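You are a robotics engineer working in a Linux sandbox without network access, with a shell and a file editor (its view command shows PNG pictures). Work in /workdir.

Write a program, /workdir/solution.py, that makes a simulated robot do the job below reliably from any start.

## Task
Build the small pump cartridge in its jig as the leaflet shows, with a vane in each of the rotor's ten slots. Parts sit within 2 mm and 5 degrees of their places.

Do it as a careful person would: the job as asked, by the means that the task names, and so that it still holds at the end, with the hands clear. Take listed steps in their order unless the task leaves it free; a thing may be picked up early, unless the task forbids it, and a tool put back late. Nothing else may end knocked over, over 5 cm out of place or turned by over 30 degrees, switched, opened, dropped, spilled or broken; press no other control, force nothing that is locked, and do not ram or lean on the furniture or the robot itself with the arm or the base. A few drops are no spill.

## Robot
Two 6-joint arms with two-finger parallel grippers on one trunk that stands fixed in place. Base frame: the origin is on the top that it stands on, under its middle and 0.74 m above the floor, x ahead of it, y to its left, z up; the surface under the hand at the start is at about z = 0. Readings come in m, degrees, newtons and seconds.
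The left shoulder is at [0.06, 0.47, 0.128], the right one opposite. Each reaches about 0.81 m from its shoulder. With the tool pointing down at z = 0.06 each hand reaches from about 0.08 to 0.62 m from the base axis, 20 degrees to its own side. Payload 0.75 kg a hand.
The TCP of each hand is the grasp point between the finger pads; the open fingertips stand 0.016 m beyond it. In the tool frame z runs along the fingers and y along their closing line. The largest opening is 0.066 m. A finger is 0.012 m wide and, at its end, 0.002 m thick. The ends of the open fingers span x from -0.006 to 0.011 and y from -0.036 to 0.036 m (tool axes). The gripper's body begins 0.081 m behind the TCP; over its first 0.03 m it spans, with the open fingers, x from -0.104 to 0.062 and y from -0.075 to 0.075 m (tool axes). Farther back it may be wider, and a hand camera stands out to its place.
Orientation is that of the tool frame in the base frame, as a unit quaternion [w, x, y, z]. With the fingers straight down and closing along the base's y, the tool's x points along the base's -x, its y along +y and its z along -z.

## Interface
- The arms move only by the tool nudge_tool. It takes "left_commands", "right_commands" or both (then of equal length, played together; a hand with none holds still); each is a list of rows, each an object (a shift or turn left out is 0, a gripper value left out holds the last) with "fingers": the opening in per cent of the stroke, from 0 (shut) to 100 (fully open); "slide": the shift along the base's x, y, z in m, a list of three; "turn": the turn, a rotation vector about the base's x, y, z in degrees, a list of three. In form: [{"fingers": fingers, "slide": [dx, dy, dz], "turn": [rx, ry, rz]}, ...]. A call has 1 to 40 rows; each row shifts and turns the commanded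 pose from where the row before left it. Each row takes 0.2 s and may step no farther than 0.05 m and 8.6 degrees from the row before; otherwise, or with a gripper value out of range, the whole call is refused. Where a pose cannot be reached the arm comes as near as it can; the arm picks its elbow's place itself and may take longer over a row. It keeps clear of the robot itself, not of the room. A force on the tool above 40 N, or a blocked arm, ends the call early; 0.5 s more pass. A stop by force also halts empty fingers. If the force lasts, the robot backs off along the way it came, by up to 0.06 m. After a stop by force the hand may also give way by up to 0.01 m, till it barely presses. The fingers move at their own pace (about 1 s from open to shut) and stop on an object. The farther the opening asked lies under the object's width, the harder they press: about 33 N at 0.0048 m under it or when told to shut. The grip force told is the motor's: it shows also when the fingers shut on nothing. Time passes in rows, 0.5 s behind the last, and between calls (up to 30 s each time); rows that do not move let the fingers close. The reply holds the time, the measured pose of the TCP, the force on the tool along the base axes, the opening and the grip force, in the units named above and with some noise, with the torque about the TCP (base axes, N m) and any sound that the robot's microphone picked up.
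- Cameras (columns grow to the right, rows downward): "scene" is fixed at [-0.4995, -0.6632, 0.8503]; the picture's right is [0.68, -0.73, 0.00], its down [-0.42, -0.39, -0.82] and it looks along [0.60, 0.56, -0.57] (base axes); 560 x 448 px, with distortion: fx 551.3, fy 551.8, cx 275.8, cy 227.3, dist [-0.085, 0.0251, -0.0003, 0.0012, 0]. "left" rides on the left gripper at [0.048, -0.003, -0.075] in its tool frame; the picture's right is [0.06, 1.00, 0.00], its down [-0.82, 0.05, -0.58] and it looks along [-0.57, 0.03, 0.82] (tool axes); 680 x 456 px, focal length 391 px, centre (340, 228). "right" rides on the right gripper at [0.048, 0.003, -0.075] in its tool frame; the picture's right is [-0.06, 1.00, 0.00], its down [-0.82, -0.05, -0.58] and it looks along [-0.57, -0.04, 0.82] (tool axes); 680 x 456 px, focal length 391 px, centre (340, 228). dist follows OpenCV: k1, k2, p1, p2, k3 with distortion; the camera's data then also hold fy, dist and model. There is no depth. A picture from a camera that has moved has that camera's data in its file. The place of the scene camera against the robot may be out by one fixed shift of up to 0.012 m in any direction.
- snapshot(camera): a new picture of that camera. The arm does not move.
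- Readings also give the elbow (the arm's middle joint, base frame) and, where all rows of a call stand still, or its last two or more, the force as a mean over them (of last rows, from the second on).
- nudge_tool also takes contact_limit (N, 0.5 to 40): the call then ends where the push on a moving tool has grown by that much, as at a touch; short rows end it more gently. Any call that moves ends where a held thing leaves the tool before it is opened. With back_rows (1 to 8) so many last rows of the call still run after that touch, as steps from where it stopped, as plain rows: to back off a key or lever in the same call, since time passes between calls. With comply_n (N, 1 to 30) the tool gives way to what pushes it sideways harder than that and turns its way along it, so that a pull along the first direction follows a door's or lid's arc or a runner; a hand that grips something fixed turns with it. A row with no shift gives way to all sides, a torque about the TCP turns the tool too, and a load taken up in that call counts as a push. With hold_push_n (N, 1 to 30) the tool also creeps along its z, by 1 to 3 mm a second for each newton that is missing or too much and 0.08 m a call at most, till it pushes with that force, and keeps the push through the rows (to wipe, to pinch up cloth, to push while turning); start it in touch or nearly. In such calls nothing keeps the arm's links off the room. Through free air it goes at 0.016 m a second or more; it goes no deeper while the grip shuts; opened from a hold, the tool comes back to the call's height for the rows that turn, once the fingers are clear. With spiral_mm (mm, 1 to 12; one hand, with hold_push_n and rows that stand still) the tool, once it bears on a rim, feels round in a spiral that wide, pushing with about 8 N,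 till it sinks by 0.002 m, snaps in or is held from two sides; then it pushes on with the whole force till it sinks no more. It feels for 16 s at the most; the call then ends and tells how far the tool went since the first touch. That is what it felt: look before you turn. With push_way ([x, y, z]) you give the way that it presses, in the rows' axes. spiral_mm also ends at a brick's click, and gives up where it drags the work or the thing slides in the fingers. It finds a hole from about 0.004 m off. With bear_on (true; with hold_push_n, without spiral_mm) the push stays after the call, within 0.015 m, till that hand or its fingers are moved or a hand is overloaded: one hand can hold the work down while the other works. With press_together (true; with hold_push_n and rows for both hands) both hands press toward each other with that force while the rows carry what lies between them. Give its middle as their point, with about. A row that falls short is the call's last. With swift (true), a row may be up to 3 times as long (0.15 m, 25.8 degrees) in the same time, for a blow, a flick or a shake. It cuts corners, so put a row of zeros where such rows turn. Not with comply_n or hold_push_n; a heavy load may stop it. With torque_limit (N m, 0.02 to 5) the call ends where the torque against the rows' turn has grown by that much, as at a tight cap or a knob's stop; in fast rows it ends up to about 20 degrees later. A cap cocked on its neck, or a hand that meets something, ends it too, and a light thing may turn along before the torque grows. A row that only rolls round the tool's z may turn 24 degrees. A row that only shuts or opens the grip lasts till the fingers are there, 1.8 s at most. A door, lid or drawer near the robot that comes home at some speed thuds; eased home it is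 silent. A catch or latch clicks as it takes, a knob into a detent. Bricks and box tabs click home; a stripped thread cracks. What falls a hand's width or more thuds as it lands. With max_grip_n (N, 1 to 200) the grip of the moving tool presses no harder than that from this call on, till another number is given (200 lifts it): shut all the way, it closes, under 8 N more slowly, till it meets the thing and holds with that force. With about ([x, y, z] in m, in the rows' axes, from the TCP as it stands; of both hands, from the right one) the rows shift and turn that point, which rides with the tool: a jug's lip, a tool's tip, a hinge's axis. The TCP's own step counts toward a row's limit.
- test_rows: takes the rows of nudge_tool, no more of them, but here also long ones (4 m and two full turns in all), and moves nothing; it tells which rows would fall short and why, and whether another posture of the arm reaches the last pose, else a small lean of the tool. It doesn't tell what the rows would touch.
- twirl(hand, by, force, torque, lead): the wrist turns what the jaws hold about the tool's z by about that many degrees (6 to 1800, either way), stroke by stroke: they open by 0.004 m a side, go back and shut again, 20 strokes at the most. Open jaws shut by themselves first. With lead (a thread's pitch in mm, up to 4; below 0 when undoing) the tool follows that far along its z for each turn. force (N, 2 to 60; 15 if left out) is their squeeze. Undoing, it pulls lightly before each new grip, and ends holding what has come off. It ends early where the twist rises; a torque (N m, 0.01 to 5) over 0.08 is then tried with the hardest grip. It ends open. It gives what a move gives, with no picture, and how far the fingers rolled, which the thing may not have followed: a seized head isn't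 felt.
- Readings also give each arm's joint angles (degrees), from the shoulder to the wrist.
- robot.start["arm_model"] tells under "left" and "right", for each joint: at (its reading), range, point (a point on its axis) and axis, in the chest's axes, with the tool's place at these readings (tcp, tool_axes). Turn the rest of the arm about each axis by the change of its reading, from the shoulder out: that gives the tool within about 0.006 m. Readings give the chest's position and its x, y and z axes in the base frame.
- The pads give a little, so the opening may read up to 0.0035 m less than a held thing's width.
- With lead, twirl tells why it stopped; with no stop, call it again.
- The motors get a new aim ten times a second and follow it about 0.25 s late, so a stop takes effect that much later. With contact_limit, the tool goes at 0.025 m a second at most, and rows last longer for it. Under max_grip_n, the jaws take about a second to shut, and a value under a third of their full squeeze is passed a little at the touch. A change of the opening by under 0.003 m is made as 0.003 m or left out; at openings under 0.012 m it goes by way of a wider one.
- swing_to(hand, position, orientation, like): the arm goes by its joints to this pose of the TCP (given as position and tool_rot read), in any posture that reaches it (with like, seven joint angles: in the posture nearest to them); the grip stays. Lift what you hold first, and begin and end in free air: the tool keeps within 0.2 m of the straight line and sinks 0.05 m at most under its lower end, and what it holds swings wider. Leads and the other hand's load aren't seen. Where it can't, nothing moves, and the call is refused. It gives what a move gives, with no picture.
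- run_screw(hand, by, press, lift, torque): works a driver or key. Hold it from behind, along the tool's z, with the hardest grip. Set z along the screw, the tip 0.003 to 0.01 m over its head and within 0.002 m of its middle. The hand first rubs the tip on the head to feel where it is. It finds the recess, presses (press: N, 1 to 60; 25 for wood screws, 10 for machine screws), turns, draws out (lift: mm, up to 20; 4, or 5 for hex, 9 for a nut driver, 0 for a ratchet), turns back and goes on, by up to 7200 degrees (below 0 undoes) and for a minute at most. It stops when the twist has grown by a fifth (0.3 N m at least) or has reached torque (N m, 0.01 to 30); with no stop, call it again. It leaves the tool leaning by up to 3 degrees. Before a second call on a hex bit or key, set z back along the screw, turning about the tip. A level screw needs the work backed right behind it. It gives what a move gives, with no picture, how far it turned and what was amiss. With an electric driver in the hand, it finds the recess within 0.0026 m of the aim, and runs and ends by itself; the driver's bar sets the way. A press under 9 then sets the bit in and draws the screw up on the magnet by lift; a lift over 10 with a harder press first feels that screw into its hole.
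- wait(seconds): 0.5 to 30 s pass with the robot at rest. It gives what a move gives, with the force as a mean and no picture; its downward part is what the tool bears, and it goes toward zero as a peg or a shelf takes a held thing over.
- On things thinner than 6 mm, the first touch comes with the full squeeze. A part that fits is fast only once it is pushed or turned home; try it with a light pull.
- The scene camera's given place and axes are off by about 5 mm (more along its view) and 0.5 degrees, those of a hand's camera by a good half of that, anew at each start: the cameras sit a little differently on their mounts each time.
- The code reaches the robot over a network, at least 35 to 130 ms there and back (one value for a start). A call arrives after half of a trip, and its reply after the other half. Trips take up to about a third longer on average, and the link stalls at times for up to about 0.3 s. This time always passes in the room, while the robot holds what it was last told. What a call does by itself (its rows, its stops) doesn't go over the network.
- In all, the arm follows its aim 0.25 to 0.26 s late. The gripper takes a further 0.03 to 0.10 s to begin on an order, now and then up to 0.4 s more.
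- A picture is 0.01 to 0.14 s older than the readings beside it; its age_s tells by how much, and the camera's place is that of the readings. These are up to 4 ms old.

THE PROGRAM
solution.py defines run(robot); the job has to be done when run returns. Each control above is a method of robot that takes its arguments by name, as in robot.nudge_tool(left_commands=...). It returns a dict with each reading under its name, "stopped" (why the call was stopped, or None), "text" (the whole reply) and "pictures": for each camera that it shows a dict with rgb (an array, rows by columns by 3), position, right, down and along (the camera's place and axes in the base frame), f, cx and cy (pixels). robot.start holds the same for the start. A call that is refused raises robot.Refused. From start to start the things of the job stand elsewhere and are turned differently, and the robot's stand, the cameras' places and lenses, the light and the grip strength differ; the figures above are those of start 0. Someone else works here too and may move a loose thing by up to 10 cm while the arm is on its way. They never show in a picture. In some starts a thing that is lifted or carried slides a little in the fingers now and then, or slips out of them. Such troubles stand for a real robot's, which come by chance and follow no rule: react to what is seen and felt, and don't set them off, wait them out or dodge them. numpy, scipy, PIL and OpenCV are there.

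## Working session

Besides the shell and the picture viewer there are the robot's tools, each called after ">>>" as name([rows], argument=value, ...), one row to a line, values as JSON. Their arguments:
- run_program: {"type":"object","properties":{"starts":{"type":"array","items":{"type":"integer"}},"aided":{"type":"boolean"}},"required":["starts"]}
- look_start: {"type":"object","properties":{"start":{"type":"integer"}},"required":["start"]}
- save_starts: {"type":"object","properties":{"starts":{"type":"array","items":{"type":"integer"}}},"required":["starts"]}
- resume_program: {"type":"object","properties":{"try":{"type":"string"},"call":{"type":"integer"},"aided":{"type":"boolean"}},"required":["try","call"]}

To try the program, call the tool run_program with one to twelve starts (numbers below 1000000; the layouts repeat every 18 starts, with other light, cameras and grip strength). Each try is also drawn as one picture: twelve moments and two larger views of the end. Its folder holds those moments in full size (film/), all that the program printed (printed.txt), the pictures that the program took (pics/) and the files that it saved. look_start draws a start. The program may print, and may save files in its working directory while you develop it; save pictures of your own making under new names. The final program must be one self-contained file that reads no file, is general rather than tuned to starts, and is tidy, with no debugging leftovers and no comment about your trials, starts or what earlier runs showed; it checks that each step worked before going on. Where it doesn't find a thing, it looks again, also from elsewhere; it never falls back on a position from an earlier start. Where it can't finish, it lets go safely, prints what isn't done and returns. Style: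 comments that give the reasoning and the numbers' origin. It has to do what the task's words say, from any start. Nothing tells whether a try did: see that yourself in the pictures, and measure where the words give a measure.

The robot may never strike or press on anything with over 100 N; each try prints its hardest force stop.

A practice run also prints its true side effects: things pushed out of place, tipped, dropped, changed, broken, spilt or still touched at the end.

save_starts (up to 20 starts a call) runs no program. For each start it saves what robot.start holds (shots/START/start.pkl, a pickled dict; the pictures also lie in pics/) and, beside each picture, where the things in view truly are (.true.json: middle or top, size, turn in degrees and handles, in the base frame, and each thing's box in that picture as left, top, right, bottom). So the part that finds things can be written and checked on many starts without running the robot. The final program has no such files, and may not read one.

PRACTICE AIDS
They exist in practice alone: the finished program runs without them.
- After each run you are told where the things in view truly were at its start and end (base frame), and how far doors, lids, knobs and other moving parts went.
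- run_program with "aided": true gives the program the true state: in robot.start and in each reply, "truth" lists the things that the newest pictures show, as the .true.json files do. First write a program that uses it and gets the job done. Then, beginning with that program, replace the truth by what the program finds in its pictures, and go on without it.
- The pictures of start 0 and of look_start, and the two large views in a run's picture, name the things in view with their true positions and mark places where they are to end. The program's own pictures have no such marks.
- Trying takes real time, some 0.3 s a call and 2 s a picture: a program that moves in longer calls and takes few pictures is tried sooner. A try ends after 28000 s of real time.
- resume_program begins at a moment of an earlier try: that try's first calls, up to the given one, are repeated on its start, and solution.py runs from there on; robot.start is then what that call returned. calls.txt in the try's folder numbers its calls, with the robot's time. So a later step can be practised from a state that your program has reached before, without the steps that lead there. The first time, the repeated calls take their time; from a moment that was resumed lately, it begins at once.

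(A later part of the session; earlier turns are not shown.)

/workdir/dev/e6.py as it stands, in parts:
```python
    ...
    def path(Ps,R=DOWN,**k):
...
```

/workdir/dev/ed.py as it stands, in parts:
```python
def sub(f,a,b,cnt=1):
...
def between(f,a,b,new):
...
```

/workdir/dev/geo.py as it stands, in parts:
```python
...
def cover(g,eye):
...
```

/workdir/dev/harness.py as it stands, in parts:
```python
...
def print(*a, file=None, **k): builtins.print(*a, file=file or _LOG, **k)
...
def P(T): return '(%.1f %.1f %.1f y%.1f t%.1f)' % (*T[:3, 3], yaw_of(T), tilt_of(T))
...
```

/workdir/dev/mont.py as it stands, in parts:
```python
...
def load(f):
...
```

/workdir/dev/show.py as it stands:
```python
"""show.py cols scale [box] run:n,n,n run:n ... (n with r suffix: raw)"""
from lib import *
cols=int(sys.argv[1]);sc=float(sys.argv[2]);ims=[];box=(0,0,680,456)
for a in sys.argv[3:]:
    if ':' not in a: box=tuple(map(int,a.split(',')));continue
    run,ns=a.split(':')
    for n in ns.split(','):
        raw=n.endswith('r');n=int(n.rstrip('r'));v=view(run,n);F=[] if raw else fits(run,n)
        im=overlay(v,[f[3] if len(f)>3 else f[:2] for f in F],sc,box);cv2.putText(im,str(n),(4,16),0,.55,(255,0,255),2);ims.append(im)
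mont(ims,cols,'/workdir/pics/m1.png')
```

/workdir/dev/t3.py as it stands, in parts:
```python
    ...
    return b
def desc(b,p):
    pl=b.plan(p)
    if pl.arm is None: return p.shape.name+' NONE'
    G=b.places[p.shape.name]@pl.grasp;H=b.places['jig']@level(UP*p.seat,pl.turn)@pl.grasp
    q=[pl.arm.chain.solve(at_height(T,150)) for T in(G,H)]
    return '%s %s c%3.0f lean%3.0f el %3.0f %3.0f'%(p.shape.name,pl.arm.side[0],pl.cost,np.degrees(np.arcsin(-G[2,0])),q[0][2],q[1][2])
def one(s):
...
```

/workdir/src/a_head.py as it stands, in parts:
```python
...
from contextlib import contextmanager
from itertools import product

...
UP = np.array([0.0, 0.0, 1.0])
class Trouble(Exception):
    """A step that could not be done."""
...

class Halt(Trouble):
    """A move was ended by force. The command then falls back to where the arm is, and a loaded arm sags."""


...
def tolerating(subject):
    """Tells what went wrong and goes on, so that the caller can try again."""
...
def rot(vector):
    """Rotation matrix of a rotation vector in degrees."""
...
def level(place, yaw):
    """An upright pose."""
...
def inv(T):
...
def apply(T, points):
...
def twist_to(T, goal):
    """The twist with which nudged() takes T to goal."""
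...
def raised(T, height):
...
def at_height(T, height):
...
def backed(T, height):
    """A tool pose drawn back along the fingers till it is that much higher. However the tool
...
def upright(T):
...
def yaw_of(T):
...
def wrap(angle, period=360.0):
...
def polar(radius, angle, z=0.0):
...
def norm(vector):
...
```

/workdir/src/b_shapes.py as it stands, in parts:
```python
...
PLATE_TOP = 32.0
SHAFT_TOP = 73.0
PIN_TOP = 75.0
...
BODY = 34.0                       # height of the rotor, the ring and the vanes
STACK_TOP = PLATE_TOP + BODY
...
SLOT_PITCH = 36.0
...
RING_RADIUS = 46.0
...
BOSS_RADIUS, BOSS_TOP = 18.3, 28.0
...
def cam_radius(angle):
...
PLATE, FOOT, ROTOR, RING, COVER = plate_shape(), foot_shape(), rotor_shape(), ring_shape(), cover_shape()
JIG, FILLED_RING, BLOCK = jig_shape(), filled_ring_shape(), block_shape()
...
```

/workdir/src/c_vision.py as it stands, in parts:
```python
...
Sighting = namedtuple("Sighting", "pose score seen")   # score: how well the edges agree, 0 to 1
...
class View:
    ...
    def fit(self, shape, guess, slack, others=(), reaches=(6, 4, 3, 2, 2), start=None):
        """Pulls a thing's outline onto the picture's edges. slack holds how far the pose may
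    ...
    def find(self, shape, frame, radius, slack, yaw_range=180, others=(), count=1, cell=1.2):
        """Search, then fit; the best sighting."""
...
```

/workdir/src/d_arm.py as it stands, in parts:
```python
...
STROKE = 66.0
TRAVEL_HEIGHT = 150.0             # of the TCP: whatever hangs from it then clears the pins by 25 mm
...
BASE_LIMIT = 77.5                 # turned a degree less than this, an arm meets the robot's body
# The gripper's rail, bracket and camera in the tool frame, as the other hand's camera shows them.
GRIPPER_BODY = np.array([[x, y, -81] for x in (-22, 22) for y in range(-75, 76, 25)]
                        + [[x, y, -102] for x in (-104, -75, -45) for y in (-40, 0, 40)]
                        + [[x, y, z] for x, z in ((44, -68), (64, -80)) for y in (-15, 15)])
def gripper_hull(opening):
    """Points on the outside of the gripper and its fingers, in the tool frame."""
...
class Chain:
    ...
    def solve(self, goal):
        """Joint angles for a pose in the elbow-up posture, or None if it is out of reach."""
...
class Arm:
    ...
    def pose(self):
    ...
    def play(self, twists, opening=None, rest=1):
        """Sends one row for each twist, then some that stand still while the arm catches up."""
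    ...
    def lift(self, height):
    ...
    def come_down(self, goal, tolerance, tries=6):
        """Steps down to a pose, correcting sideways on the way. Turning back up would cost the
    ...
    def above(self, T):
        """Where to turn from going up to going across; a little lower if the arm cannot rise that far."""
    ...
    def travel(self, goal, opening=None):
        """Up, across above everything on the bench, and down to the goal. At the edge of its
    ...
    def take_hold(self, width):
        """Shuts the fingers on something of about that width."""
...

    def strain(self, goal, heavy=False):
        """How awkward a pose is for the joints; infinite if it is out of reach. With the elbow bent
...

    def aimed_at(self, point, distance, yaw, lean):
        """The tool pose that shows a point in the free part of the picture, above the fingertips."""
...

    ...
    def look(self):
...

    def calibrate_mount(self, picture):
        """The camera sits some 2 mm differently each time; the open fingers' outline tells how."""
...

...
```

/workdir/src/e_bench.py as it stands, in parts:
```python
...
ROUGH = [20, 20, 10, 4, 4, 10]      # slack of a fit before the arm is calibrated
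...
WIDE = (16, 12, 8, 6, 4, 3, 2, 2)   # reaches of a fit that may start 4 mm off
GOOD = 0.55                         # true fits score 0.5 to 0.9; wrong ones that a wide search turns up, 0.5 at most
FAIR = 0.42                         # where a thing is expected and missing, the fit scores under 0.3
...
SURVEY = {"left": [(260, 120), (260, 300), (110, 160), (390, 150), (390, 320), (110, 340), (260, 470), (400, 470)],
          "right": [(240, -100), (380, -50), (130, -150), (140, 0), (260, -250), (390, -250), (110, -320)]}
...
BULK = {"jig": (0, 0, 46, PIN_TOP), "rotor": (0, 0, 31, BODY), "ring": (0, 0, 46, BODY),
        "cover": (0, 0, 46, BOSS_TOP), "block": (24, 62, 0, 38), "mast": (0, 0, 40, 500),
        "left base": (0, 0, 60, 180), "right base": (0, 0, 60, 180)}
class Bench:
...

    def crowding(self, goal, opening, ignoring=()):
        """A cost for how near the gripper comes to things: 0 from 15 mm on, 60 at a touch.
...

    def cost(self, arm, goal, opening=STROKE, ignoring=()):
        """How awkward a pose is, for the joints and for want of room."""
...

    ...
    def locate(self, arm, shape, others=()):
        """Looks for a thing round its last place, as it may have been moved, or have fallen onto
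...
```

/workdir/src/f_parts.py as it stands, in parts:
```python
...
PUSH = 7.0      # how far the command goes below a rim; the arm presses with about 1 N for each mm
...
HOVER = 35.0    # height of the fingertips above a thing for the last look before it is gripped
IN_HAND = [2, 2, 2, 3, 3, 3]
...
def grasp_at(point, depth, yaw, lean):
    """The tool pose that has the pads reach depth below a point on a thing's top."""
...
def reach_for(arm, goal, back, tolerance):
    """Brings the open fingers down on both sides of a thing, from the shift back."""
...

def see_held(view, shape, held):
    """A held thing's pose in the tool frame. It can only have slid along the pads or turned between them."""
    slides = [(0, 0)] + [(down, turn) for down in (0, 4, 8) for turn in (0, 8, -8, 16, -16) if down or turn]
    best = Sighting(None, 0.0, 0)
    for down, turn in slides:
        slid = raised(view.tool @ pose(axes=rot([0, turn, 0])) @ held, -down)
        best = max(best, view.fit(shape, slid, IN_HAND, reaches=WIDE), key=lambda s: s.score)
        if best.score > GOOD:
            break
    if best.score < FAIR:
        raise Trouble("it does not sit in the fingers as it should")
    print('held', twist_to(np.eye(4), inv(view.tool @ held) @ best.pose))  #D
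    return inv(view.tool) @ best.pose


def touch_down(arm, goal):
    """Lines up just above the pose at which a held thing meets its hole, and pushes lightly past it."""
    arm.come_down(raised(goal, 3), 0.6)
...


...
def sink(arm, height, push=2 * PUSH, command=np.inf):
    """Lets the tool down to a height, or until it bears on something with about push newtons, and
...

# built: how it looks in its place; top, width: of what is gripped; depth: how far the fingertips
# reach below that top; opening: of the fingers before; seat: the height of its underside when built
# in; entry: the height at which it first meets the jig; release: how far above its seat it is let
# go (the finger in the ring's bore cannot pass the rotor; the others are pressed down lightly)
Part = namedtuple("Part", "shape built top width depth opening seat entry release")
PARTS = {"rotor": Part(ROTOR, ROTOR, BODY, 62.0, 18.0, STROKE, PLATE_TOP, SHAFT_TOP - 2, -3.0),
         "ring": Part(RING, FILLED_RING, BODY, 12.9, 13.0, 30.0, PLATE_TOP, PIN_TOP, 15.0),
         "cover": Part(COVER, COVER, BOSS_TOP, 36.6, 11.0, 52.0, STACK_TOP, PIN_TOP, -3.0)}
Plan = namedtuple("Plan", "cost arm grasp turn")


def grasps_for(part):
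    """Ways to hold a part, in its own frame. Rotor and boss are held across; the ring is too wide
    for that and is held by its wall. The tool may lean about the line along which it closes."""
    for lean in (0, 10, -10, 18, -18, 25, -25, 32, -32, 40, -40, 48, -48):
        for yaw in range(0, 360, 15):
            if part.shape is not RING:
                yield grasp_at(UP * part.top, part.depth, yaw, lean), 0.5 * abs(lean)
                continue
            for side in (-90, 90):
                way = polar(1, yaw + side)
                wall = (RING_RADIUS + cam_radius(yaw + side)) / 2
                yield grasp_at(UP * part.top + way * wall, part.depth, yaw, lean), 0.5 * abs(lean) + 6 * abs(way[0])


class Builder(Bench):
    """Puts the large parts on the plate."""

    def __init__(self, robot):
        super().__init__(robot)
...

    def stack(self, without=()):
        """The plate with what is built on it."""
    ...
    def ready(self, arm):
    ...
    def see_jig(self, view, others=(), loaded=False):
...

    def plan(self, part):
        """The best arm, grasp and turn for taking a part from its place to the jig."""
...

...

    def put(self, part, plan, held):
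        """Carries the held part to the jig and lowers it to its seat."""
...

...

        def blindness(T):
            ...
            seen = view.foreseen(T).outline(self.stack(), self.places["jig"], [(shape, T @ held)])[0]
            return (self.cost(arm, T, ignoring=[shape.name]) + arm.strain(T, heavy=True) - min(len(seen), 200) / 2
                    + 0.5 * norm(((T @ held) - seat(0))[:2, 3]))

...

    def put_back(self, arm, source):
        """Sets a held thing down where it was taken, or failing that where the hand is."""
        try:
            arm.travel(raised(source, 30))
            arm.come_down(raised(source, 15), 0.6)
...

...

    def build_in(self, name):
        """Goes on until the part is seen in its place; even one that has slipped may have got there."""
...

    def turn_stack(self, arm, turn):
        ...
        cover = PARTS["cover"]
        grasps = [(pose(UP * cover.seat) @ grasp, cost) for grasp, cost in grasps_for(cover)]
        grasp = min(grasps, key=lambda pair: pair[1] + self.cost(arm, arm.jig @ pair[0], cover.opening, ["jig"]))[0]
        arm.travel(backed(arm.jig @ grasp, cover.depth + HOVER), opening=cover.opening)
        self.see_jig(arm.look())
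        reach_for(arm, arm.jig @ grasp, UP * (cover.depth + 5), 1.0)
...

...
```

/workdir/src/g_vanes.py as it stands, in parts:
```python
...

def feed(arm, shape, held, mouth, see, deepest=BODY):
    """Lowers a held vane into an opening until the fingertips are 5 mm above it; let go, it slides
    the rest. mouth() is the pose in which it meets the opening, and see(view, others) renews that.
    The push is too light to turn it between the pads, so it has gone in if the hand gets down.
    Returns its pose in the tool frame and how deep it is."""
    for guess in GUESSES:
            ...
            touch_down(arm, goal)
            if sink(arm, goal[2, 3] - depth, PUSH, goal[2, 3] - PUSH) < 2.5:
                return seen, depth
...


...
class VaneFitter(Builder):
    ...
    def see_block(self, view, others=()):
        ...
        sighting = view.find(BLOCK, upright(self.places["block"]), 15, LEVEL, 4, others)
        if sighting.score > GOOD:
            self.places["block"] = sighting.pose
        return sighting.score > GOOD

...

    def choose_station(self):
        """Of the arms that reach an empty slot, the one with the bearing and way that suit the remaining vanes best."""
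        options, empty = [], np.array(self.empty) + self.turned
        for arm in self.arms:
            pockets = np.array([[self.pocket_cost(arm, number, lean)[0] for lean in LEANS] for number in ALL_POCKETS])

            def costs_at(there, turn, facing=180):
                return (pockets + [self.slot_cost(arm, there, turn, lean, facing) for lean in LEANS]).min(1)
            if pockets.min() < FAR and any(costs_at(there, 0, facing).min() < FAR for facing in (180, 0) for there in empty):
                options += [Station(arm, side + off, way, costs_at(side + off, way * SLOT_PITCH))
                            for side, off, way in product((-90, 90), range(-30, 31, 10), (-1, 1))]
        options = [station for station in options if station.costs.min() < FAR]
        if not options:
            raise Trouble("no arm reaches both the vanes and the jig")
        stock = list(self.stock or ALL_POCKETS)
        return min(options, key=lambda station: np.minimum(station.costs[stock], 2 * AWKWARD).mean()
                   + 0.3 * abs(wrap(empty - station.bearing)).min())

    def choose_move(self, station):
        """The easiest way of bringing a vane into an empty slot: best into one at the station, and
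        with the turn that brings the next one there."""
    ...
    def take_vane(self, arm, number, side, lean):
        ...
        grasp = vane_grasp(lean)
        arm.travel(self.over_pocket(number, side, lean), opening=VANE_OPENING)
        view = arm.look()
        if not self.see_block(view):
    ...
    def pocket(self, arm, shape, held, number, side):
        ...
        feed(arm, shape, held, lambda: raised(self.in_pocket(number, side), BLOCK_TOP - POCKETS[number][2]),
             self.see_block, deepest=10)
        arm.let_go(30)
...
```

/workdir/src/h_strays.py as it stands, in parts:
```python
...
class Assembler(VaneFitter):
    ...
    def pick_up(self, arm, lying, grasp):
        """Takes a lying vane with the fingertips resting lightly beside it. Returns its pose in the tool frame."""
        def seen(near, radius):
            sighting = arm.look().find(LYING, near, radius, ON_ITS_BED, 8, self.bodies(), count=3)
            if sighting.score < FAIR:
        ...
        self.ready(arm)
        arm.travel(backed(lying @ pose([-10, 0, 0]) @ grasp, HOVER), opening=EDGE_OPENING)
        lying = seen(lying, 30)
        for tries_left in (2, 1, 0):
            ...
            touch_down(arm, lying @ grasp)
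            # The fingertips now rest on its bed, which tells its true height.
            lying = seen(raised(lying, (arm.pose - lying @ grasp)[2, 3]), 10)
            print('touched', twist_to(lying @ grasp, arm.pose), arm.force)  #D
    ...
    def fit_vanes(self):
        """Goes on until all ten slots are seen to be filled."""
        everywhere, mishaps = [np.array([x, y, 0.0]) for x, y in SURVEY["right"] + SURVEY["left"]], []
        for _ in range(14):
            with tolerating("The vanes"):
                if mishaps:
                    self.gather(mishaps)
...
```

```bash
cd /workdir/dev && cat > t20.py <<'E'
from lib import *
import re,os
out=[]
for d in sorted(glob.glob('/workdir/runs/0[23]*_start*')):
    if not os.path.exists(d+'/moves.txt') or int(d.split('/')[-1][:3])>32: continue
    halts=[float(m) for m in re.findall(r'!! t([\d.]+) \w+ stopped in',open(d+'/log.txt').read())]
    for f in sorted(glob.glob(d+'/v0[0-9][0-9].pkl'))+sorted(glob.glob(d+'/v1[0-9][0-9].pkl')):
        v=pickle.load(open(f,'rb'));o=v['opening']
        k='ring' if 11<o<15 else 'cover' if 34<o<38 else 'rotor' if 59<o<63.5 else None
        if not k: continue
        T=v['reading'];sh=np.array([60,470 if v['side']=='left' else -470])
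        r=norm(apply(T,-117*UP)[:2]-sh)
        out.append((k,'pick' if T[2,3]<60 else 'air',round(r),round(norm(T[:2,3]-sh)),round(v['angles'][2]),d.split('/')[-1],'HALT' if any(0<h-v['t']<9 for h in halts) else ''))
for k in('rotor','ring','cover'):
  for w in('pick','air'):
    print(k,w,[o[2:] for o in sorted((o for o in out if o[:2]==(k,w)),key=lambda o:-o[2])[:9]])
E
python3 t20.py
```

```text
rotor pick [(572, 559, 37, '021_start16', ''), (562, 572, 52, '021_start4', 'HALT'), (514, 549, 80, '024_start16', ''), (511, 530, 78, '029_start40', ''), (511, 530, 78, '030_start40', ''), (511, 548, 82, '031_start88', ''), (510, 529, 78, '024_start4', ''), (505, 544, 84, '025_start52', 'HALT'), (503, 539, 84, '025_start52', '')]
rotor air [(568, 580, 48, '021_start4', 'HALT'), (568, 579, 48, '021_start4', 'HALT'), (567, 578, 48, '021_start4', 'HALT'), (562, 573, 51, '021_start4', 'HALT'), (527, 517, 48, '021_start1', ''), (517, 515, 55, '021_start10', ''), (514, 513, 58, '024_start24', ''), (508, 514, 61, '021_start8', ''), (505, 540, 82, '021_start16', 'HALT')]
ring pick [(489, 542, 92, '032_start100', ''), (403, 474, 118, '025_start46', ''), (384, 358, 105, '024_start35', ''), (372, 378, 113, '024_start18', ''), (361, 371, 116, '025_start36', ''), (361, 370, 116, '025_start36', ''), (352, 348, 116, '029_start56', ''), (352, 348, 116, '030_start74', ''), (351, 347, 116, '025_start38', '')]
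ring air [(598, 646, 36, '024_start23', ''), (597, 642, 34, '021_start12', ''), (597, 638, 34, '021_start7', ''), (597, 639, 34, '021_start7', ''), (597, 638, 35, '021_start9', ''), (597, 643, 36, '029_start59', ''), (596, 641, 38, '021_start12', ''), (596, 636, 33, '021_start7', ''), (596, 637, 37, '021_start9', '')]
cover pick [(539, 531, 56, '020_start0', ''), (520, 523, 68, '021_start7', ''), (519, 542, 76, '025_start36', ''), (507, 527, 79, '025_start36', ''), (503, 522, 80, '031_start97', ''), (502, 521, 80, '031_start79', ''), (501, 520, 81, '025_start43', ''), (495, 525, 86, '032_start115', ''), (492, 488, 78, '024_start18', '')]
cover air [(547, 590, 59, '025_start46', ''), (543, 579, 59, '029_start64', ''), (542, 580, 59, '025_start46', ''), (541, 578, 60, '032_start100', ''), (528, 553, 64, '029_start64', ''), (523, 556, 69, '029_start64', ''), (522, 513, 52, '020_start0', ''), (520, 557, 71, '029_start64', ''), (513, 553, 74, '025_start46', '')]
```

```bash
cd /workdir/dev && cat > t21.py <<'E'
import re,glob,os,numpy as np
rows=[]
for d in sorted(glob.glob('/workdir/runs/0[23]*_start*')):
    if not os.path.exists(d+'/moves.txt') or not 22<int(d.split('/')[-1][:3])<=32: continue
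    L=open(d+'/log.txt').read().split('\n');g=[float(m[1]) for m in re.findall(r'w(1[1-5]\.\d) g(\d\d)',open(d+'/moves.txt').read())]
    w=[float(m[0]) for m in re.findall(r'w(1[1-5]\.\d) g([1-9]\d)',open(d+'/moves.txt').read())]
    for i,l in enumerate(L):
        if l.startswith('PLAN ring'):
            for k in L[i+1:i+30]:
                if k.startswith('PLAN'): break
                if k.startswith('held'): rows.append((round(float(l.split()[-1])),g[2] if len(g)>2 else 0,w[2:8:3],k,d.split('/')[-1]));break
for r in sorted(rows,key=lambda r:(r[0],r[1])): print(*r)
E
python3 t21.py
```

```text
0 21.0 [12.9, 14.8] held [-3.07 -0.33 -3.89  2.32  4.65 -0.73] 025_start38
0 21.0 [13.2, 13.9] held [ 1.08  2.4  -5.3   6.05 -0.21  1.54] 025_start46
0 21.0 [12.4, 12.4] held [-1.47  2.81 -4.39  5.36  0.8   0.04] 032_start115
0 22.0 [11.9, 12.2] held [ 0.33 -1.31 -2.49 -2.32  0.04  0.54] 025_start42
0 23.0 [12.2, 12.4] held [ 1.76  1.7  -1.86  2.9  -0.39  2.74] 024_start24
0 23.0 [12.0, 12.4] held [-0.92 -1.49 -2.84 -2.63  0.22  0.73] 024_start8
0 23.0 [12.0, 12.2] held [ 1.39 -0.28 -0.76 -1.31 -0.39 -1.47] 029_start63
0 23.0 [12.2, 12.2] held [-0.89 -1.17 -1.7  -1.74 -0.53  0.35] 031_start101
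0 24.0 [12.9, 13.7] held [-3.43  0.14 -3.49  3.26  2.22 -1.86] 032_start110
0 26.0 [12.2, 12.2] held [ 1.01  0.96 -1.46  1.3   0.    1.36] 029_start68
0 28.0 [12.0, 12.2] held [ 2.34  0.33 -1.44  1.34 -0.2   2.51] 030_start73
0 29.0 [11.8, 11.8] held [-1.44 -0.07 -0.01  0.33 -0.05 -3.27] 025_start41
0 29.0 [12.1, 12.1] held [ 1.18  1.32 -1.2   1.24  0.07  2.08] 025_start50
0 30.0 [11.8, 12.1] held [-1.6   0.94 -1.09 -0.64  0.32  2.78] 030_start83
0 30.0 [12.1, 12.1] held [-0.48  2.67 -8.16  4.29 -0.26 -1.26] 031_start83
0 30.0 [12.1, 11.8] held [-2.57 -0.71 -0.18 -0.94 -0.39  5.23] 032_start83
0 30.0 [12.0, 12.2] held [ 1.15  0.88 -1.34  1.27 -0.01  1.3 ] 032_start91
0 31.0 [11.9, 11.9] held [-1.16  0.46 -0.19  0.4  -0.17 -3.16] 024_start32
0 31.0 [12.4, 12.4] held [-0.01 -1.17 -0.9  -1.64  0.19  1.34] 025_start43
0 31.0 [12.0, 12.0] held [-0.2   0.66 -0.36  1.21 -0.4  -0.77] 029_start59
0 32.0 [12.0, 12.0] held [-2.17 -0.08 -0.52  0.9  -0.37 -4.79] 024_start23
0 32.0 [12.0, 12.0] held [ 0.33  0.72 -0.67  0.84  0.07  0.23] 029_start55
0 32.0 [11.8, 11.8] held [-0.91 -0.29 -5.21 -1.98 -1.69  3.15] 029_start65
0 32.0 [12.2, 12.2] held [ 0.31 -0.11 -0.71  0.98  0.03  0.4 ] 030_start55
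0 32.0 [12.1, 12.1] held [-0.46 -0.38 -0.13 -1.08 -0.34 -1.27] 030_start57
0 32.0 [12.4, 12.4] held [-1.18 -0.72 -0.53 -0.74  0.14 -0.92] 030_start79
0 32.0 [12.0, 12.2] held [ 0.47 -0.04 -1.01  0.84  0.19  0.27] 031_start55
0 32.0 [12.0, 12.0] held [-0.09  0.26  0.14 -0.34 -0.03  0.78] 031_start79
0 33.0 [12.2, 12.2] held [-0.18  1.92 -0.35  0.93 -0.21 -0.44] 024_start15
0 33.0 [12.1, 12.1] held [-0.98 -0.39 -0.09  0.54 -0.62 -1.02] 024_start31
0 33.0 [12.0, 12.1] held [ 0.3   0.38 -0.76  1.   -0.16  1.51] 024_start4
0 33.0 [12.0, 12.0] held [-1.13  0.07 -0.12 -1.13 -0.73  2.9 ] 025_start39
0 33.0 [11.9, 11.9] held [ 1.68 -0.05 -0.32 -0.25  0.09 -2.06] 025_start47
0 33.0 [12.1, 12.1] held [ 0.31 -0.14 -0.87  0.93  0.32  1.56] 029_start40
0 33.0 [13.0, 13.0] held [-1.2  -0.29 -0.71  0.73  0.46 -0.23] 029_start56
0 33.0 [12.4, 12.4] held [-2.24  0.28  0.12  0.26 -0.32 -1.07] 029_start57
0 33.0 [12.0, 12.0] held [ 1.26  0.2  -0.45  0.58 -0.1   2.47] 029_start60
0 33.0 [12.1, 12.1] held [ 1.26  0.34 -0.84  0.67 -0.24  2.92] 030_start40
0 33.0 [11.9, 11.9] held [-1.06  1.2  -0.03  0.47 -0.84 -0.98] 030_start67
0 33.0 [13.0, 13.0] held [-2.15 -0.95 -0.53  0.39  0.46 -1.76] 030_start74
0 33.0 [13.0, 13.0] held [-2.18 -0.7  -0.38  0.37  0.54 -1.12] 031_start74
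0 33.0 [12.7, 12.7] held [-4.57 -0.73 -0.35  0.61  0.17 -6.34] 031_start92
0 33.0 [12.4, 12.3] held [-0.43 -0.21 -0.32 -0.77  0.1   0.02] 031_start97
0 33.0 [12.0, 12.2] held [ 0.57  0.26 -1.    1.27  0.18  0.54] 032_start119
0 33.0 [12.0, 12.0] held [ 0.57 -0.08 -0.87 -0.6  -0.54  0.62] 032_start99
0 34.0 [12.0, 12.0] held [-0.5  -0.08 -0.16  0.57 -0.52 -0.62] 032_start103
10 29.0 [12.3, 12.5] held [ 1.14 -1.48 -3.09 -3.    1.07 -2.07] 024_start18
10 32.0 [12.5, 12.2] held [ 0.93 -0.29 -0.25 -1.59 -0.84  0.22] 025_start36
18 24.0 [12.4, 13.1] held [-1.49 -3.34 -4.21 -5.92 -2.01  3.47] 029_start70
18 26.0 [12.6, 12.9] held [-2.4  -2.51 -2.95 -3.88  0.22  3.26] 025_start52
18 27.0 [12.2, 12.5] held [-0.55  1.13 -1.68  1.42 -0.03 -0.88] 024_start35
18 32.0 [12.3, 12.3] held [-0.82 -1.69 -1.07 -1.49 -1.15  3.17] 024_start16
18 33.0 [12.4, 12.4] held [-0.86 -1.39 -0.44 -1.21 -0.27  1.63] 031_start88
25 21.0 [14.9, 14.4] held [ 4.06 -0.28 -5.6  -1.8  -6.93 -0.22] 032_start100
25 33.0 [12.8, 12.8] held [-2.93 -0.06 -0.99 -1.1   2.26  3.16] 032_start102
32 21.0 [13.2, 13.9] held [-3.33  2.41 -6.02  6.4   6.13 -0.13] 025_start46
32 27.0 [12.9, 12.9] held [-0.29  0.21 -0.63  1.   -0.1  -0.33] 029_start64
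32 29.0 [12.7, 12.7] held [-0.48  0.57 -0.56  1.08 -0.01 -0.34] 024_start28
32 33.0 [12.8, 12.8] held [-1.16  0.45 -0.85  0.8   0.9  -1.37] 024_start10
32 33.0 [12.8, 12.8] held [-3.84  0.32 -2.24  0.49  5.09 -1.48] 024_start10
```

```bash
cd /workdir && python3 dev/show.py 2 0.8 032_start100:31,32,41,39 && cat dev/t19.py; grep -h "find ring" runs/03[0-2]_start*/log.txt | awk '$9>0.40 && $6<6 && $6>-6{print $(NF-1)}' | sort -n | awk '{a[NR]=$1} END{for(i=1;i<=NR;i+=3) printf "%s ",a[i]; print ""}'
```

```text
from lib import *
run='032_start100'
v0=view(run,40);v=view(run,41)
F=[f for f in pickle.load(open(f'/workdir/runs/{run}/fits.pkl','rb')) if f[0]==39][-1][2]
held=inv(v0.tool)@F
print(P(v0.tool@held))
rng=np.random.default_rng(0)
ims=[]
for w in (v0,v):
  R=[]
  for i in range(150):
    tw=rng.normal(0,1,6)*[3,.5,4,4,10,4]*(i>0)
    g=w.tool@pose(FINGERTIP-UP*6)@nudged(np.eye(4),tw)@pose(-FINGERTIP+UP*6)@held
    s=w.fit(RING,g,[3,3,3,4,4,4],reaches=WIDE);R.append(s)
  R.sort(key=lambda s:-s.score*min(1,s.seen/100))
  for s in R[:4]: print('%.2f %d'%(s.score,s.seen),'tool frame',twist_to(np.eye(4),pose(-FINGERTIP+UP*6)@inv(w.tool)@s.pose@inv(held)@pose(FINGERTIP-UP*6)),P(s.pose))
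  ims.append(overlay(w,[(RING,R[0].pose),(RING,w.tool@held)],1.3,(0,0,680,456)))
mont(ims,2,'/workdir/pics/m1.png')
0.17 0.18 0.19 0.19 0.20 0.21 0.21 0.22 0.23 0.24 0.45 0.51 0.57 0.61 0.62 0.65 0.67 0.68 0.69 0.70 0.71 0.71 0.72 0.73 0.74 0.74 0.74 0.77 0.78 0.79 0.79 0.85 
```

View /workdir/pics/m1.png

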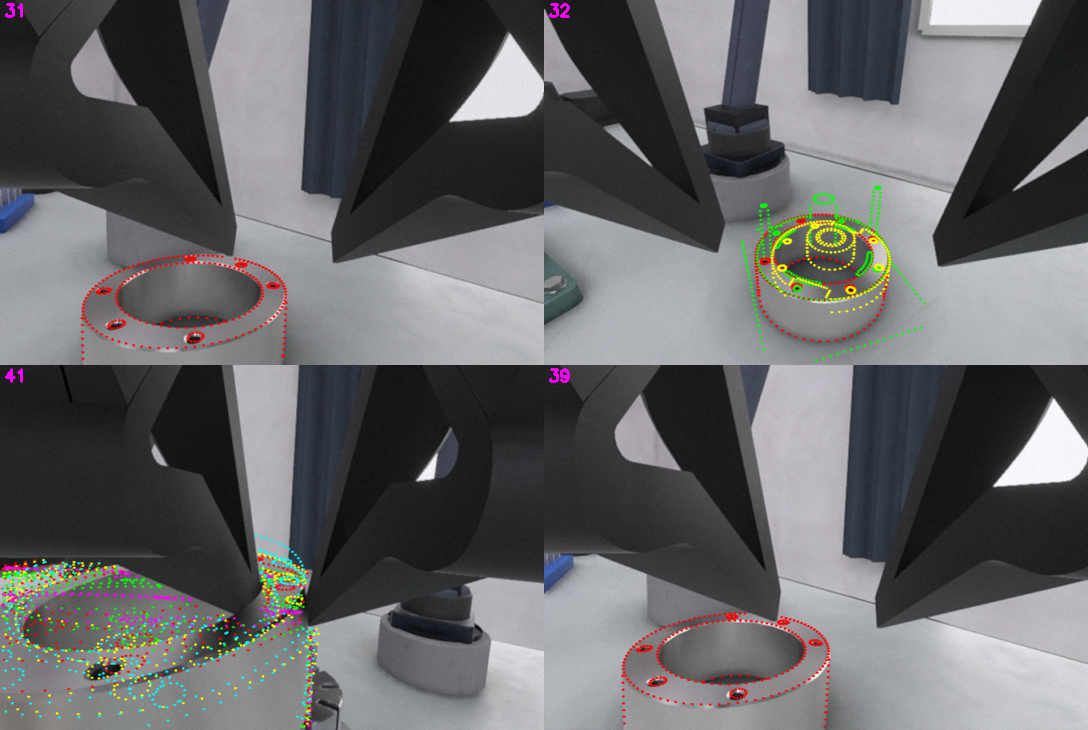

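```bash
cd /workdir && cp -r src old/src_032 && cat dev/ed.py && cat > dev/e.py <<'E'
from ed import *
# --- arm
sub('d_arm.py','''class Halt''','''class Halt''') if 0 else None
between('d_arm.py','    def strain(self','    def aimed_at','''    def strain(self, goal, reach=np.inf):
        """How awkward a pose is for the joints; infinite if it is out of reach. With the elbow bent
        by under 50 degrees the hand wanders by several mm in small moves. reach is how far from
        the shoulder the middle of the hand may be if the shoulder is still to lift what it holds."""
        angles = self.chain.solve(goal)
        margin = 0 if angles is None else self.chain.margin(angles - self.offsets)
        if margin < 2.5:
            return np.inf
        overload = norm((apply(goal, HAND_MIDDLE) - self.chain.shoulder)[:2]) - reach
        failures = sum(norm(twist_to(T, goal) * [1, 1, 0.3, 1, 1, 1]) < 30 for T in self.shunned)
        return (2 * max(0, 8 - margin) + 0.02 * abs(angles - self.angles).sum() + 0.1 * max(0, 60 - angles[2]) ** 2
                + 0.05 * max(0, overload + 25) ** 2 + 80 * failures)

''')
sub('d_arm.py','''# The gripper's rail''','''HAND_MIDDLE = -117 * UP           # in the tool frame: where the weight of the wrist, the hand and a part acts
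# The gripper's rail''')
sub('d_arm.py','''    def calibrate_mount(self''','''    def look_from(self, goal, opening):
        """A close view. Coming from farther out, where it sags more, the arm may arrive 30 mm high."""
        self.travel(goal, opening)
        if norm((goal - self.pose)[:3, 3]) > 10:
            self.come_down(goal, 0, tries=1)
        return self.look()

    def calibrate_mount(self''')
# --- bench
between('e_bench.py','    def crowding(self','    def cost(self','''    def gaps(self, points, ignoring):
        """For each thing, how near it is to the nearest of the points."""
        for name, place in self.places.items():
            if name not in ignoring:
                *half, rim, top = BULK[name]
                local = apply(inv(place), points)
                beside = np.linalg.norm(np.maximum(abs(local[:, :2]) - half, 0), axis=1) - rim
                yield np.maximum(beside, local[:, 2] - top).min()

    def crowding(self, goal, opening, ignoring=()):
        """A cost for how near the gripper comes to things: 0 from 15 mm on, 60 at a touch.
        The leaflet leans back at the far side of the bench, so reaching there costs too."""
        hull = apply(goal, gripper_hull(opening))
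        return (sum(4 * max(0, 15 - gap) + 20 * max(0, -gap) for gap in self.gaps(hull, ignoring))
                + 4 * max(0, 15 - apply(goal, GRIPPER_BODY)[:, 2].min())
                + 0.5 * max(0, (hull[:, 0] - 0.5 * hull[:, 2]).max() - 370))

''')
# --- parts
between('f_parts.py','def see_held','def touch_down','''def see_held(view, shape, held):
    """A held thing's pose in the tool frame. It may have slid along the pads or turned between them,
    and in a weak grip the ring pries them apart and droops."""
    side = np.sign(held[1, 3])
    best = Sighting(None, 0.0, 0)
    for droop, down, turn in product((0, 7) if shape is RING else (0,), (0, 4, 8), (0, 8, -8, 16, -16)):
        slid = raised(view.tool @ pose(axes=rot([side * droop, turn, 0])) @ held, -down)
        best = max(best, view.fit(shape, slid, IN_HAND, reaches=WIDE), key=lambda s: s.score)
        if best.score > GOOD:
            break
    if best.score < FAIR:
        raise Trouble("it does not sit in the fingers as it should")
    print('held', twist_to(np.eye(4), inv(view.tool @ held) @ best.pose))  #D
    return inv(view.tool) @ best.pose


''')
between('f_parts.py','# built: how it looks','class Builder','''# built: how it looks in its place; top, width: of what is gripped; depth: how far the fingertips
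# reach below that top; opening: of the fingers before; seat: the height of its underside when built
# in; entry: the height at which it first meets the jig; release: how far above its seat it is let
# go (the finger in the ring's bore cannot pass the rotor; the others are pressed down lightly);
# reach: how far out an arm can lift it
Part = namedtuple("Part", "shape built top width depth opening seat entry release reach")
PARTS = {"rotor": Part(ROTOR, ROTOR, BODY, 62.0, 18.0, STROKE, PLATE_TOP, SHAFT_TOP - 2, -3.0, 520.0),
         "ring": Part(RING, FILLED_RING, BODY, 12.9, 16.0, 30.0, PLATE_TOP, PIN_TOP, 18.0, 487.0),
         "cover": Part(COVER, COVER, BOSS_TOP, 36.6, 11.0, 52.0, STACK_TOP, PIN_TOP, -3.0, 530.0)}
# turn: of the part on the plate; clearing: where it is set down instead, to be taken anew from there
Plan = namedtuple("Plan", "cost arm grasp turn clearing", defaults=(np.inf, None, None, None, None))
CLEARINGS = [np.array([x, y, 0.0]) for x, y in product(range(140, 341, 40), range(-320, 321, 40))]


def grasps_for(part, steepest):
    """Ways to hold a part, in its own frame. Rotor and boss are held across; the ring is too wide
    for that and is held by its wall. The tool may lean about the line along which it closes."""
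    leans = [sign * lean for lean in (0, 10, 18, 25, 32, 40, 48, 55, 62) for sign in (1, -1) if lean <= steepest]
    for lean, yaw in product(leans[1:], range(0, 360, 15)):
        if part.shape is not RING:
            yield grasp_at(UP * part.top, part.depth, yaw, lean), 0.5 * abs(lean)
            continue
        for side in (-90, 90):
            way = polar(1, yaw + side)
            wall = (RING_RADIUS + cam_radius(yaw + side)) / 2
            yield grasp_at(UP * part.top + way * wall, part.depth, yaw, lean), 0.5 * abs(lean) + 6 * abs(way[0])


''')
between('f_parts.py','    def plan(self','    def put(self','''    def lifting_cost(self, arm, part, tool, ignoring=()):
        """How awkward it is to hold a part at a pose of the tool, and to lift it from there."""
        ignoring = [part.shape.name, *ignoring]
        cost = self.cost(arm, tool, part.opening, ignoring)
        if cost < np.inf:
            cost += arm.strain(at_height(tool, TRAVEL_HEIGHT), part.reach)
            cost += self.crowding(backed(tool, part.depth + HOVER), part.opening, ignoring) / 2
        return cost

    def plan_direct(self, part, place):
        """The best arm, grasp and turn for taking a part from a place to the jig. The ring's lean
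        stays small enough for the camera to see its top while it is held."""
        best, jig = Plan(), self.places["jig"]
        for arm in self.arms:
            if norm(place[:2, 3] - arm.chain.shoulder[:2]) > 700:
                continue
            for grasp, cost in grasps_for(part, 32 if part.shape is RING else 48):
                cost += (arm is not self.active) * 5
                if cost < best.cost:
                    cost += self.lifting_cost(arm, part, place @ grasp)
                for turn in np.arange(90 if part.shape is ROTOR else 0, 450, part.shape.period):
                    if cost >= best.cost:
                        break
                    goal = jig @ level(UP * part.seat, turn) @ grasp
                    if part.shape is ROTOR and abs((inv(jig) @ goal)[0, 1]) > 0.6:
                        continue    # the fingers would come down on the pins
                    total = cost + self.lifting_cost(arm, part, goal, ["jig"])
                    if total < best.cost:
                        best = Plan(total, arm, grasp, turn)
        return best

    def plan_detour(self, part, place):
        """The best way of taking a part from a place to a clear one that suits the arm nearest to the jig."""
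        cost, arm, grasp = min(((cost + self.lifting_cost(arm, part, place @ grasp), arm, grasp)
                                for arm in self.arms if norm(place[:2, 3] - arm.chain.shoulder[:2]) < 750
                                for grasp, cost in grasps_for(part, 62)), key=lambda way: way[0], default=Plan()[:3])
        builder = min(self.arms, key=lambda arm: norm(self.places["jig"][:3, 3] - arm.chain.shoulder))
        best = Plan()
        for point in CLEARINGS:
            # 95 mm keep the part clear of the jig's foot and the block's corners too.
            if cost < np.inf and min(self.gaps([point], [part.shape.name])) > 95:
                onward = min(self.lifting_cost(builder, part, grasp_at(point + UP * part.top, 0, yaw, -20))
                             for yaw in range(0, 360, 60))
                for turn in (0, -30, 30, -60, 60):
                    clearing = level(point + UP * place[2, 3], yaw_of(place) + turn)
                    total = cost + self.lifting_cost(arm, part, clearing @ grasp) + 0.3 * onward
                    if total < best.cost:
                        best = Plan(total, arm, grasp, None, clearing)
        return best

    def plan(self, part):
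        """Straight to the jig; from a very awkward place, by way of a handier one."""
        place = self.places[part.shape.name]
        direct = self.plan_direct(part, place)
        detour = self.plan_detour(part, place) if direct.cost > 100 else Plan()
        if detour.cost < direct.cost and detour.cost + self.plan_direct(part, detour.clearing).cost < direct.cost:
            return detour
        return direct

    def take(self, part):
        """Finds a part and grips it. Returns the plan and the part's pose in the tool frame."""
        shape = part.shape
        arm = self.plan(part).arm or self.active
        self.ready(arm)
        self.locate(arm, shape, [(self.stack(), self.places["jig"])])
        plan = self.plan(part)
        arm = plan.arm
        if arm is None:
            raise Trouble("it is out of reach")
        self.ready(arm)
        print('PLAN', shape.name, plan.cost, arm.side, plan.turn, None if plan.clearing is None else P(plan.clearing), 'lean', np.degrees(np.arcsin(-plan.grasp[2, 0])))  #D
        view = arm.look_from(backed(self.places[shape.name] @ plan.grasp, part.depth + HOVER), part.opening)
        sighting = view.find(shape, self.places[shape.name], 15, ROUGH, 5, [(self.stack(), self.places["jig"])])
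        if sighting.score < FAIR:
            raise Trouble("it is no longer where it was")
        reach_for(arm, sighting.pose @ plan.grasp, sighting.pose[:3, 2] * (part.depth + 5), 1.5)
        arm.take_hold(part.width)
        return plan, inv(arm.pose) @ sighting.pose

''')
sub('f_parts.py','arm.strain(T, heavy=True)','arm.strain(T, part.reach)')
sub('f_parts.py','def put_back(self, arm, source):\n        """Sets a held thing down where it was taken, or failing that where the hand is."""','def set_down(self, arm, goal):\n        """Sets a held thing down at a pose of the tool, or failing that where the hand is."""')
between('f_parts.py','''            arm.travel(raised(source, 30))''','    def build_in','''            arm.travel(raised(goal, 30))
            arm.come_down(raised(goal, 15), 0.6)
        finally:
            while arm.pose[2, 3] > goal[2, 3] + 30 and sink(arm, arm.pose[2, 3] - 25) < 10:
                pass
            sink(arm, goal[2, 3] - 2, PUSH)

    def attempt(self, part):
        """One go at bringing a part to the jig. Its place is noted wherever it leaves the hand."""
        plan, held = self.take(part)
        arm, source = plan.arm, plan.arm.pose
        try:
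            if plan.clearing is None:
                self.put(part, plan, held)
            else:
                arm.lift(45)
                self.set_down(arm, plan.clearing @ plan.grasp)
        except Trouble:
            if arm.holding:
                arm.shunned.append(source)
                self.set_down(arm, source)
            raise
        finally:
            self.places[part.shape.name] = at_height(upright(arm.pose @ held), 0)

''')
sub('f_parts.py','for grasp, cost in grasps_for(cover)]','for grasp, cost in grasps_for(cover, 48)]')
sub('f_parts.py','''        arm.travel(backed(arm.jig @ grasp, cover.depth + HOVER), opening=cover.opening)
        self.see_jig(arm.look())''','''        self.see_jig(arm.look_from(backed(arm.jig @ grasp, cover.depth + HOVER), cover.opening))''')
# --- vanes
sub('g_vanes.py','''def feed(arm, shape, held, mouth, see, deepest=BODY):''','''def feed(arm, shape, held, mouth, see, deepest=BODY, short=2.5):''')
sub('g_vanes.py','''so it has gone in if the hand gets down.
    Returns its pose''','''so it has gone in if the hand gets down,
    or stays no more than short above. Returns its pose''')
sub('g_vanes.py','goal[2, 3] - PUSH) < 2.5:','goal[2, 3] - PUSH) < short:')
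sub('g_vanes.py','self.see_block, deepest=10)','self.see_block, deepest=10, short=5.5)')
sub('g_vanes.py','''        if sighting.score > GOOD:
            self.places["block"] = sighting.pose
        return sighting.score > GOOD''','''        if sighting.score < GOOD or sighting.seen < 60:
            return False
        self.places["block"] = sighting.pose
        return True''')
sub('g_vanes.py','''        arm.travel(self.over_pocket(number, side, lean), opening=VANE_OPENING)
        view = arm.look()''','''        view = arm.look_from(self.over_pocket(number, side, lean), VANE_OPENING)''')
E
cd dev && python3 e.py && grep -n "put_back\|CLEARINGS\|heavy" ../src/*.py
```

```text
def sub(f,a,b,cnt=1):
    f='/workdir/src/'+f;s=open(f).read(); assert s.count(a)>=1,(f,a); open(f,'w').write(s.replace(a,b,cnt))
def between(f,a,b,new):
    f='/workdir/src/'+f;s=open(f).read(); i=s.index(a); j=s.index(b,i) if b else len(s); open(f,'w').write(s[:i]+new+s[j:])
../src/f_parts.py:103:CLEARINGS = [np.array([x, y, 0.0]) for x, y in product(range(140, 341, 40), range(-320, 321, 40))]
../src/f_parts.py:192:        for point in CLEARINGS:
../src/h_strays.py:12:CLEARINGS = [level((x, y, 0), yaw) for x, y, yaw in product(range(140, 341, 50), range(-300, 301, 50), range(0, 360, 45))]
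../src/h_strays.py:107:                 for spot in CLEARINGS for cost in [self.cost(stander, spot @ FLAT_GRASP)] if cost < ROOMY / 2
../src/h_strays.py:114:        self.put_back(arm, raised(spot, arm.jig[2, 3] - 2) @ grasp)
```

```bash
cd /workdir && cat > dev/e.py <<'E'
from ed import *
sub('f_parts.py','''    leans = [sign * lean for lean in (0, 10, 18, 25, 32, 40, 48, 55, 62) for sign in (1, -1) if lean <= steepest]
    for lean, yaw in product(leans[1:], range(0, 360, 15)):''','''    leans = [0] + [sign * lean for lean in (10, 18, 25, 32, 40, 48, 55, 62) if lean <= steepest for sign in (1, -1)]
    for lean, yaw in product(leans, range(0, 360, 15)):''')
sub('f_parts.py','def set_down(self, arm, goal):','def set_down(self, arm, goal, push=2 * PUSH):')
sub('f_parts.py','sink(arm, goal[2, 3] - 2, PUSH)','sink(arm, goal[2, 3] - 2, push)')
sub('h_strays.py','''CLEARINGS = [level((x, y, 0), yaw) for x, y, yaw in product(range(140, 341, 50), range(-300, 301, 50), range(0, 360, 45))]
''','')
sub('h_strays.py','''                 for spot in CLEARINGS for cost in [self.cost(stander, spot @ FLAT_GRASP)] if cost < ROOMY / 2
                 for end in both_ends(spot)]''','''                 for spot in starmap(level, product(CLEARINGS, range(0, 360, 45)))
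                 for cost in [self.cost(stander, spot @ FLAT_GRASP)] if cost < ROOMY / 2 for end in both_ends(spot)]''')
sub('a_head.py','import product','import product, starmap')
sub('h_strays.py','self.put_back(arm, raised(spot, arm.jig[2, 3] - 2) @ grasp)','self.set_down(arm, raised(spot, arm.jig[2, 3]) @ grasp, PUSH)')
sub('h_strays.py','''        def seen(near, radius):
            sighting = arm.look().find(''','''        def seen(view, near, radius):
            sighting = view.find(''')
sub('h_strays.py','''        arm.travel(backed(lying @ pose([-10, 0, 0]) @ grasp, HOVER), opening=EDGE_OPENING)
        lying = seen(lying, 30)''','''        lying = seen(arm.look_from(backed(lying @ pose([-10, 0, 0]) @ grasp, HOVER), EDGE_OPENING), lying, 30)''')
sub('h_strays.py','''            # The fingertips now rest on its bed, which tells its true height.
            lying = seen(raised(''','''            # A leaning hand presses with up to 3 N for each mm; that is eased, or the fingers could not shut.
            arm.play([np.r_[UP * max(0, arm.force[2] - 14) / 3, 0, 0, 0]])
            # The fingertips now rest on its bed, which tells its true height.
            lying = seen(arm.look(), raised(''')
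between('g_vanes.py','    def choose_station','    def choose_move','''    def choose_station(self):
        """The arm, bearing and way that suit the remaining vanes and the empty slots best."""
        options, empty = [], np.array(self.empty) + self.turned
        for arm in self.arms:
            pockets = np.array([[self.pocket_cost(arm, number, lean)[0] for lean in LEANS] for number in ALL_POCKETS])
            if pockets.min() > FAR:
                continue
            first = min(self.slot_cost(arm, there, 0, lean, facing)
                        for there, lean, facing in product(empty, LEANS, (180, 0)))
            for side, off, way in product((-90, 90), range(-30, 31, 10), (-1, 1)):
                costs = (pockets + [self.slot_cost(arm, side + off, way * SLOT_PITCH, lean) for lean in LEANS]).min(1)
                if max(first, costs.min()) < FAR:
                    total = (np.minimum(costs[list(self.stock or ALL_POCKETS)], 2 * AWKWARD).mean()
                             + max(0, first - AWKWARD / 2) + 0.3 * abs(wrap(empty - side - off)).min())
                    options.append((total, Station(arm, side + off, way, costs)))
        if not options:
            raise Trouble("no arm reaches both the vanes and the jig")
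        return min(options, key=lambda option: option[0])[1]

''')
between('h_strays.py','        everywhere, mishaps =','            with tolerating("The vanes"):\n                if mishaps','''        everywhere = [np.array([x, y, 0.0]) for x, y in SURVEY["right"] + SURVEY["left"]]
        mishaps, counts = [], []
        while counts.count(len(self.empty)) < 8:   # so many rounds without headway
            counts.append(len(self.empty))
''')
E
cd dev && python3 e.py && sed -i "s/def desc(b,p):/def desc(b,p):\n    pass/; " t3.py && python3 - <<'E'
s=open('/workdir/dev/t3.py').read()
s=s.replace("    G=b.places[p.shape.name]@pl.grasp;H=","    if pl.clearing is not None:\n        G=b.places[p.shape.name]@pl.grasp;t='%s DETOUR %s c%.0f lean%.0f to %s'%(p.shape.name,pl.arm.side[0],pl.cost,np.degrees(np.arcsin(-pl.grasp[2,0])),P(pl.clearing));b.places[p.shape.name]=pl.clearing;return t+' > '+desc(b,p)\n    G=b.places[p.shape.name]@pl.grasp;H=")
s=s.replace("np.degrees(np.arcsin(-G[2,0])),q","np.degrees(np.arcsin(-pl.grasp[2,0])),q").replace("Pool(6)","Pool(2)")
open('/workdir/dev/t3.py','w').write(s)
E
timeout 550 python3 t3.py
```

```text
 0 rotor l c  7 lean  0 el  94  73 | ring l c 24 lean-25 el 123  71 | cover l c 35 lean-18 el  68  85 4.0s
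 1 rotor l c 79 lean 18 el 103  90 | ring l c 13 lean  0 el 134  84 | cover l c 32 lean  0 el  81  73 2.3s
 2 rotor l c 30 lean-25 el 122  79 | ring l c 49 lean  0 el 107  89 | cover l c 10 lean  0 el 123  97 3.1s
 3 rotor l c 10 lean  0 el 130 103 | ring l c 11 lean  0 el 118  94 | cover l c 13 lean  0 el  96 103 1.6s
 4 rotor r c 56 lean 18 el  69  74 | ring l c 19 lean 10 el 116  75 | cover l c 34 lean 18 el  96  75 5.9s
 5 rotor l c 29 lean-32 el 128  72 | ring l c 10 lean  0 el 121  88 | cover l c 10 lean  0 el 116  97 2.2s
 6 rotor l c  7 lean  0 el  97  72 | ring l c  9 lean  0 el 130  84 | cover l c 50 lean 18 el  91  90 1.7s
 7 rotor l c 10 lean  0 el 124  97 | ring l c 15 lean  0 el 112  92 | cover l c 27 lean 18 el  71  83 3.0s
 8 rotor l c  7 lean  0 el  95  73 | ring l c 11 lean  0 el 141  82 | cover l c 41 lean 18 el 103  61 1.9s
 9 rotor l c 34 lean-10 el  88  90 | ring l c 13 lean  0 el 118  90 | cover l c 19 lean-18 el 118  96 2.3s
10 rotor r c 11 lean  0 el  72  79 | ring l c 99 lean-32 el 131  70 | cover l c 24 lean 18 el  86  66 5.6s
11 rotor l c 10 lean  0 el 134  97 | ring l c 13 lean  0 el 127  88 | cover l c 45 lean 18 el  85  85 1.9s
12 rotor l c 11 lean  0 el 118  97 | ring l c 26 lean-25 el 125  76 | cover l c 24 lean  0 el  60  97 3.7s
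13 rotor l c 32 lean-32 el 109  72 | ring l c 11 lean  0 el 122  84 | cover l c 79 lean-10 el  97  74 2.4s
14 rotor l c 12 lean  0 el  88  92 | ring l c 11 lean  0 el 119 101 | cover l c 33 lean-32 el 123  63 2.5s
15 rotor l c 25 lean-25 el 102  65 | ring l c 11 lean  0 el 117  84 | cover l c 45 lean 18 el 109  57 2.3s
16 rotor l c 18 lean-18 el  72  66 | ring l c 21 lean-18 el 111  76 | cover l c 15 lean-18 el  84  63 3.9s
17 rotor l c  8 lean  0 el 128  73 | ring l c 15 lean-18 el  94  74 | cover l c 15 lean  0 el  91  73 1.3s
```

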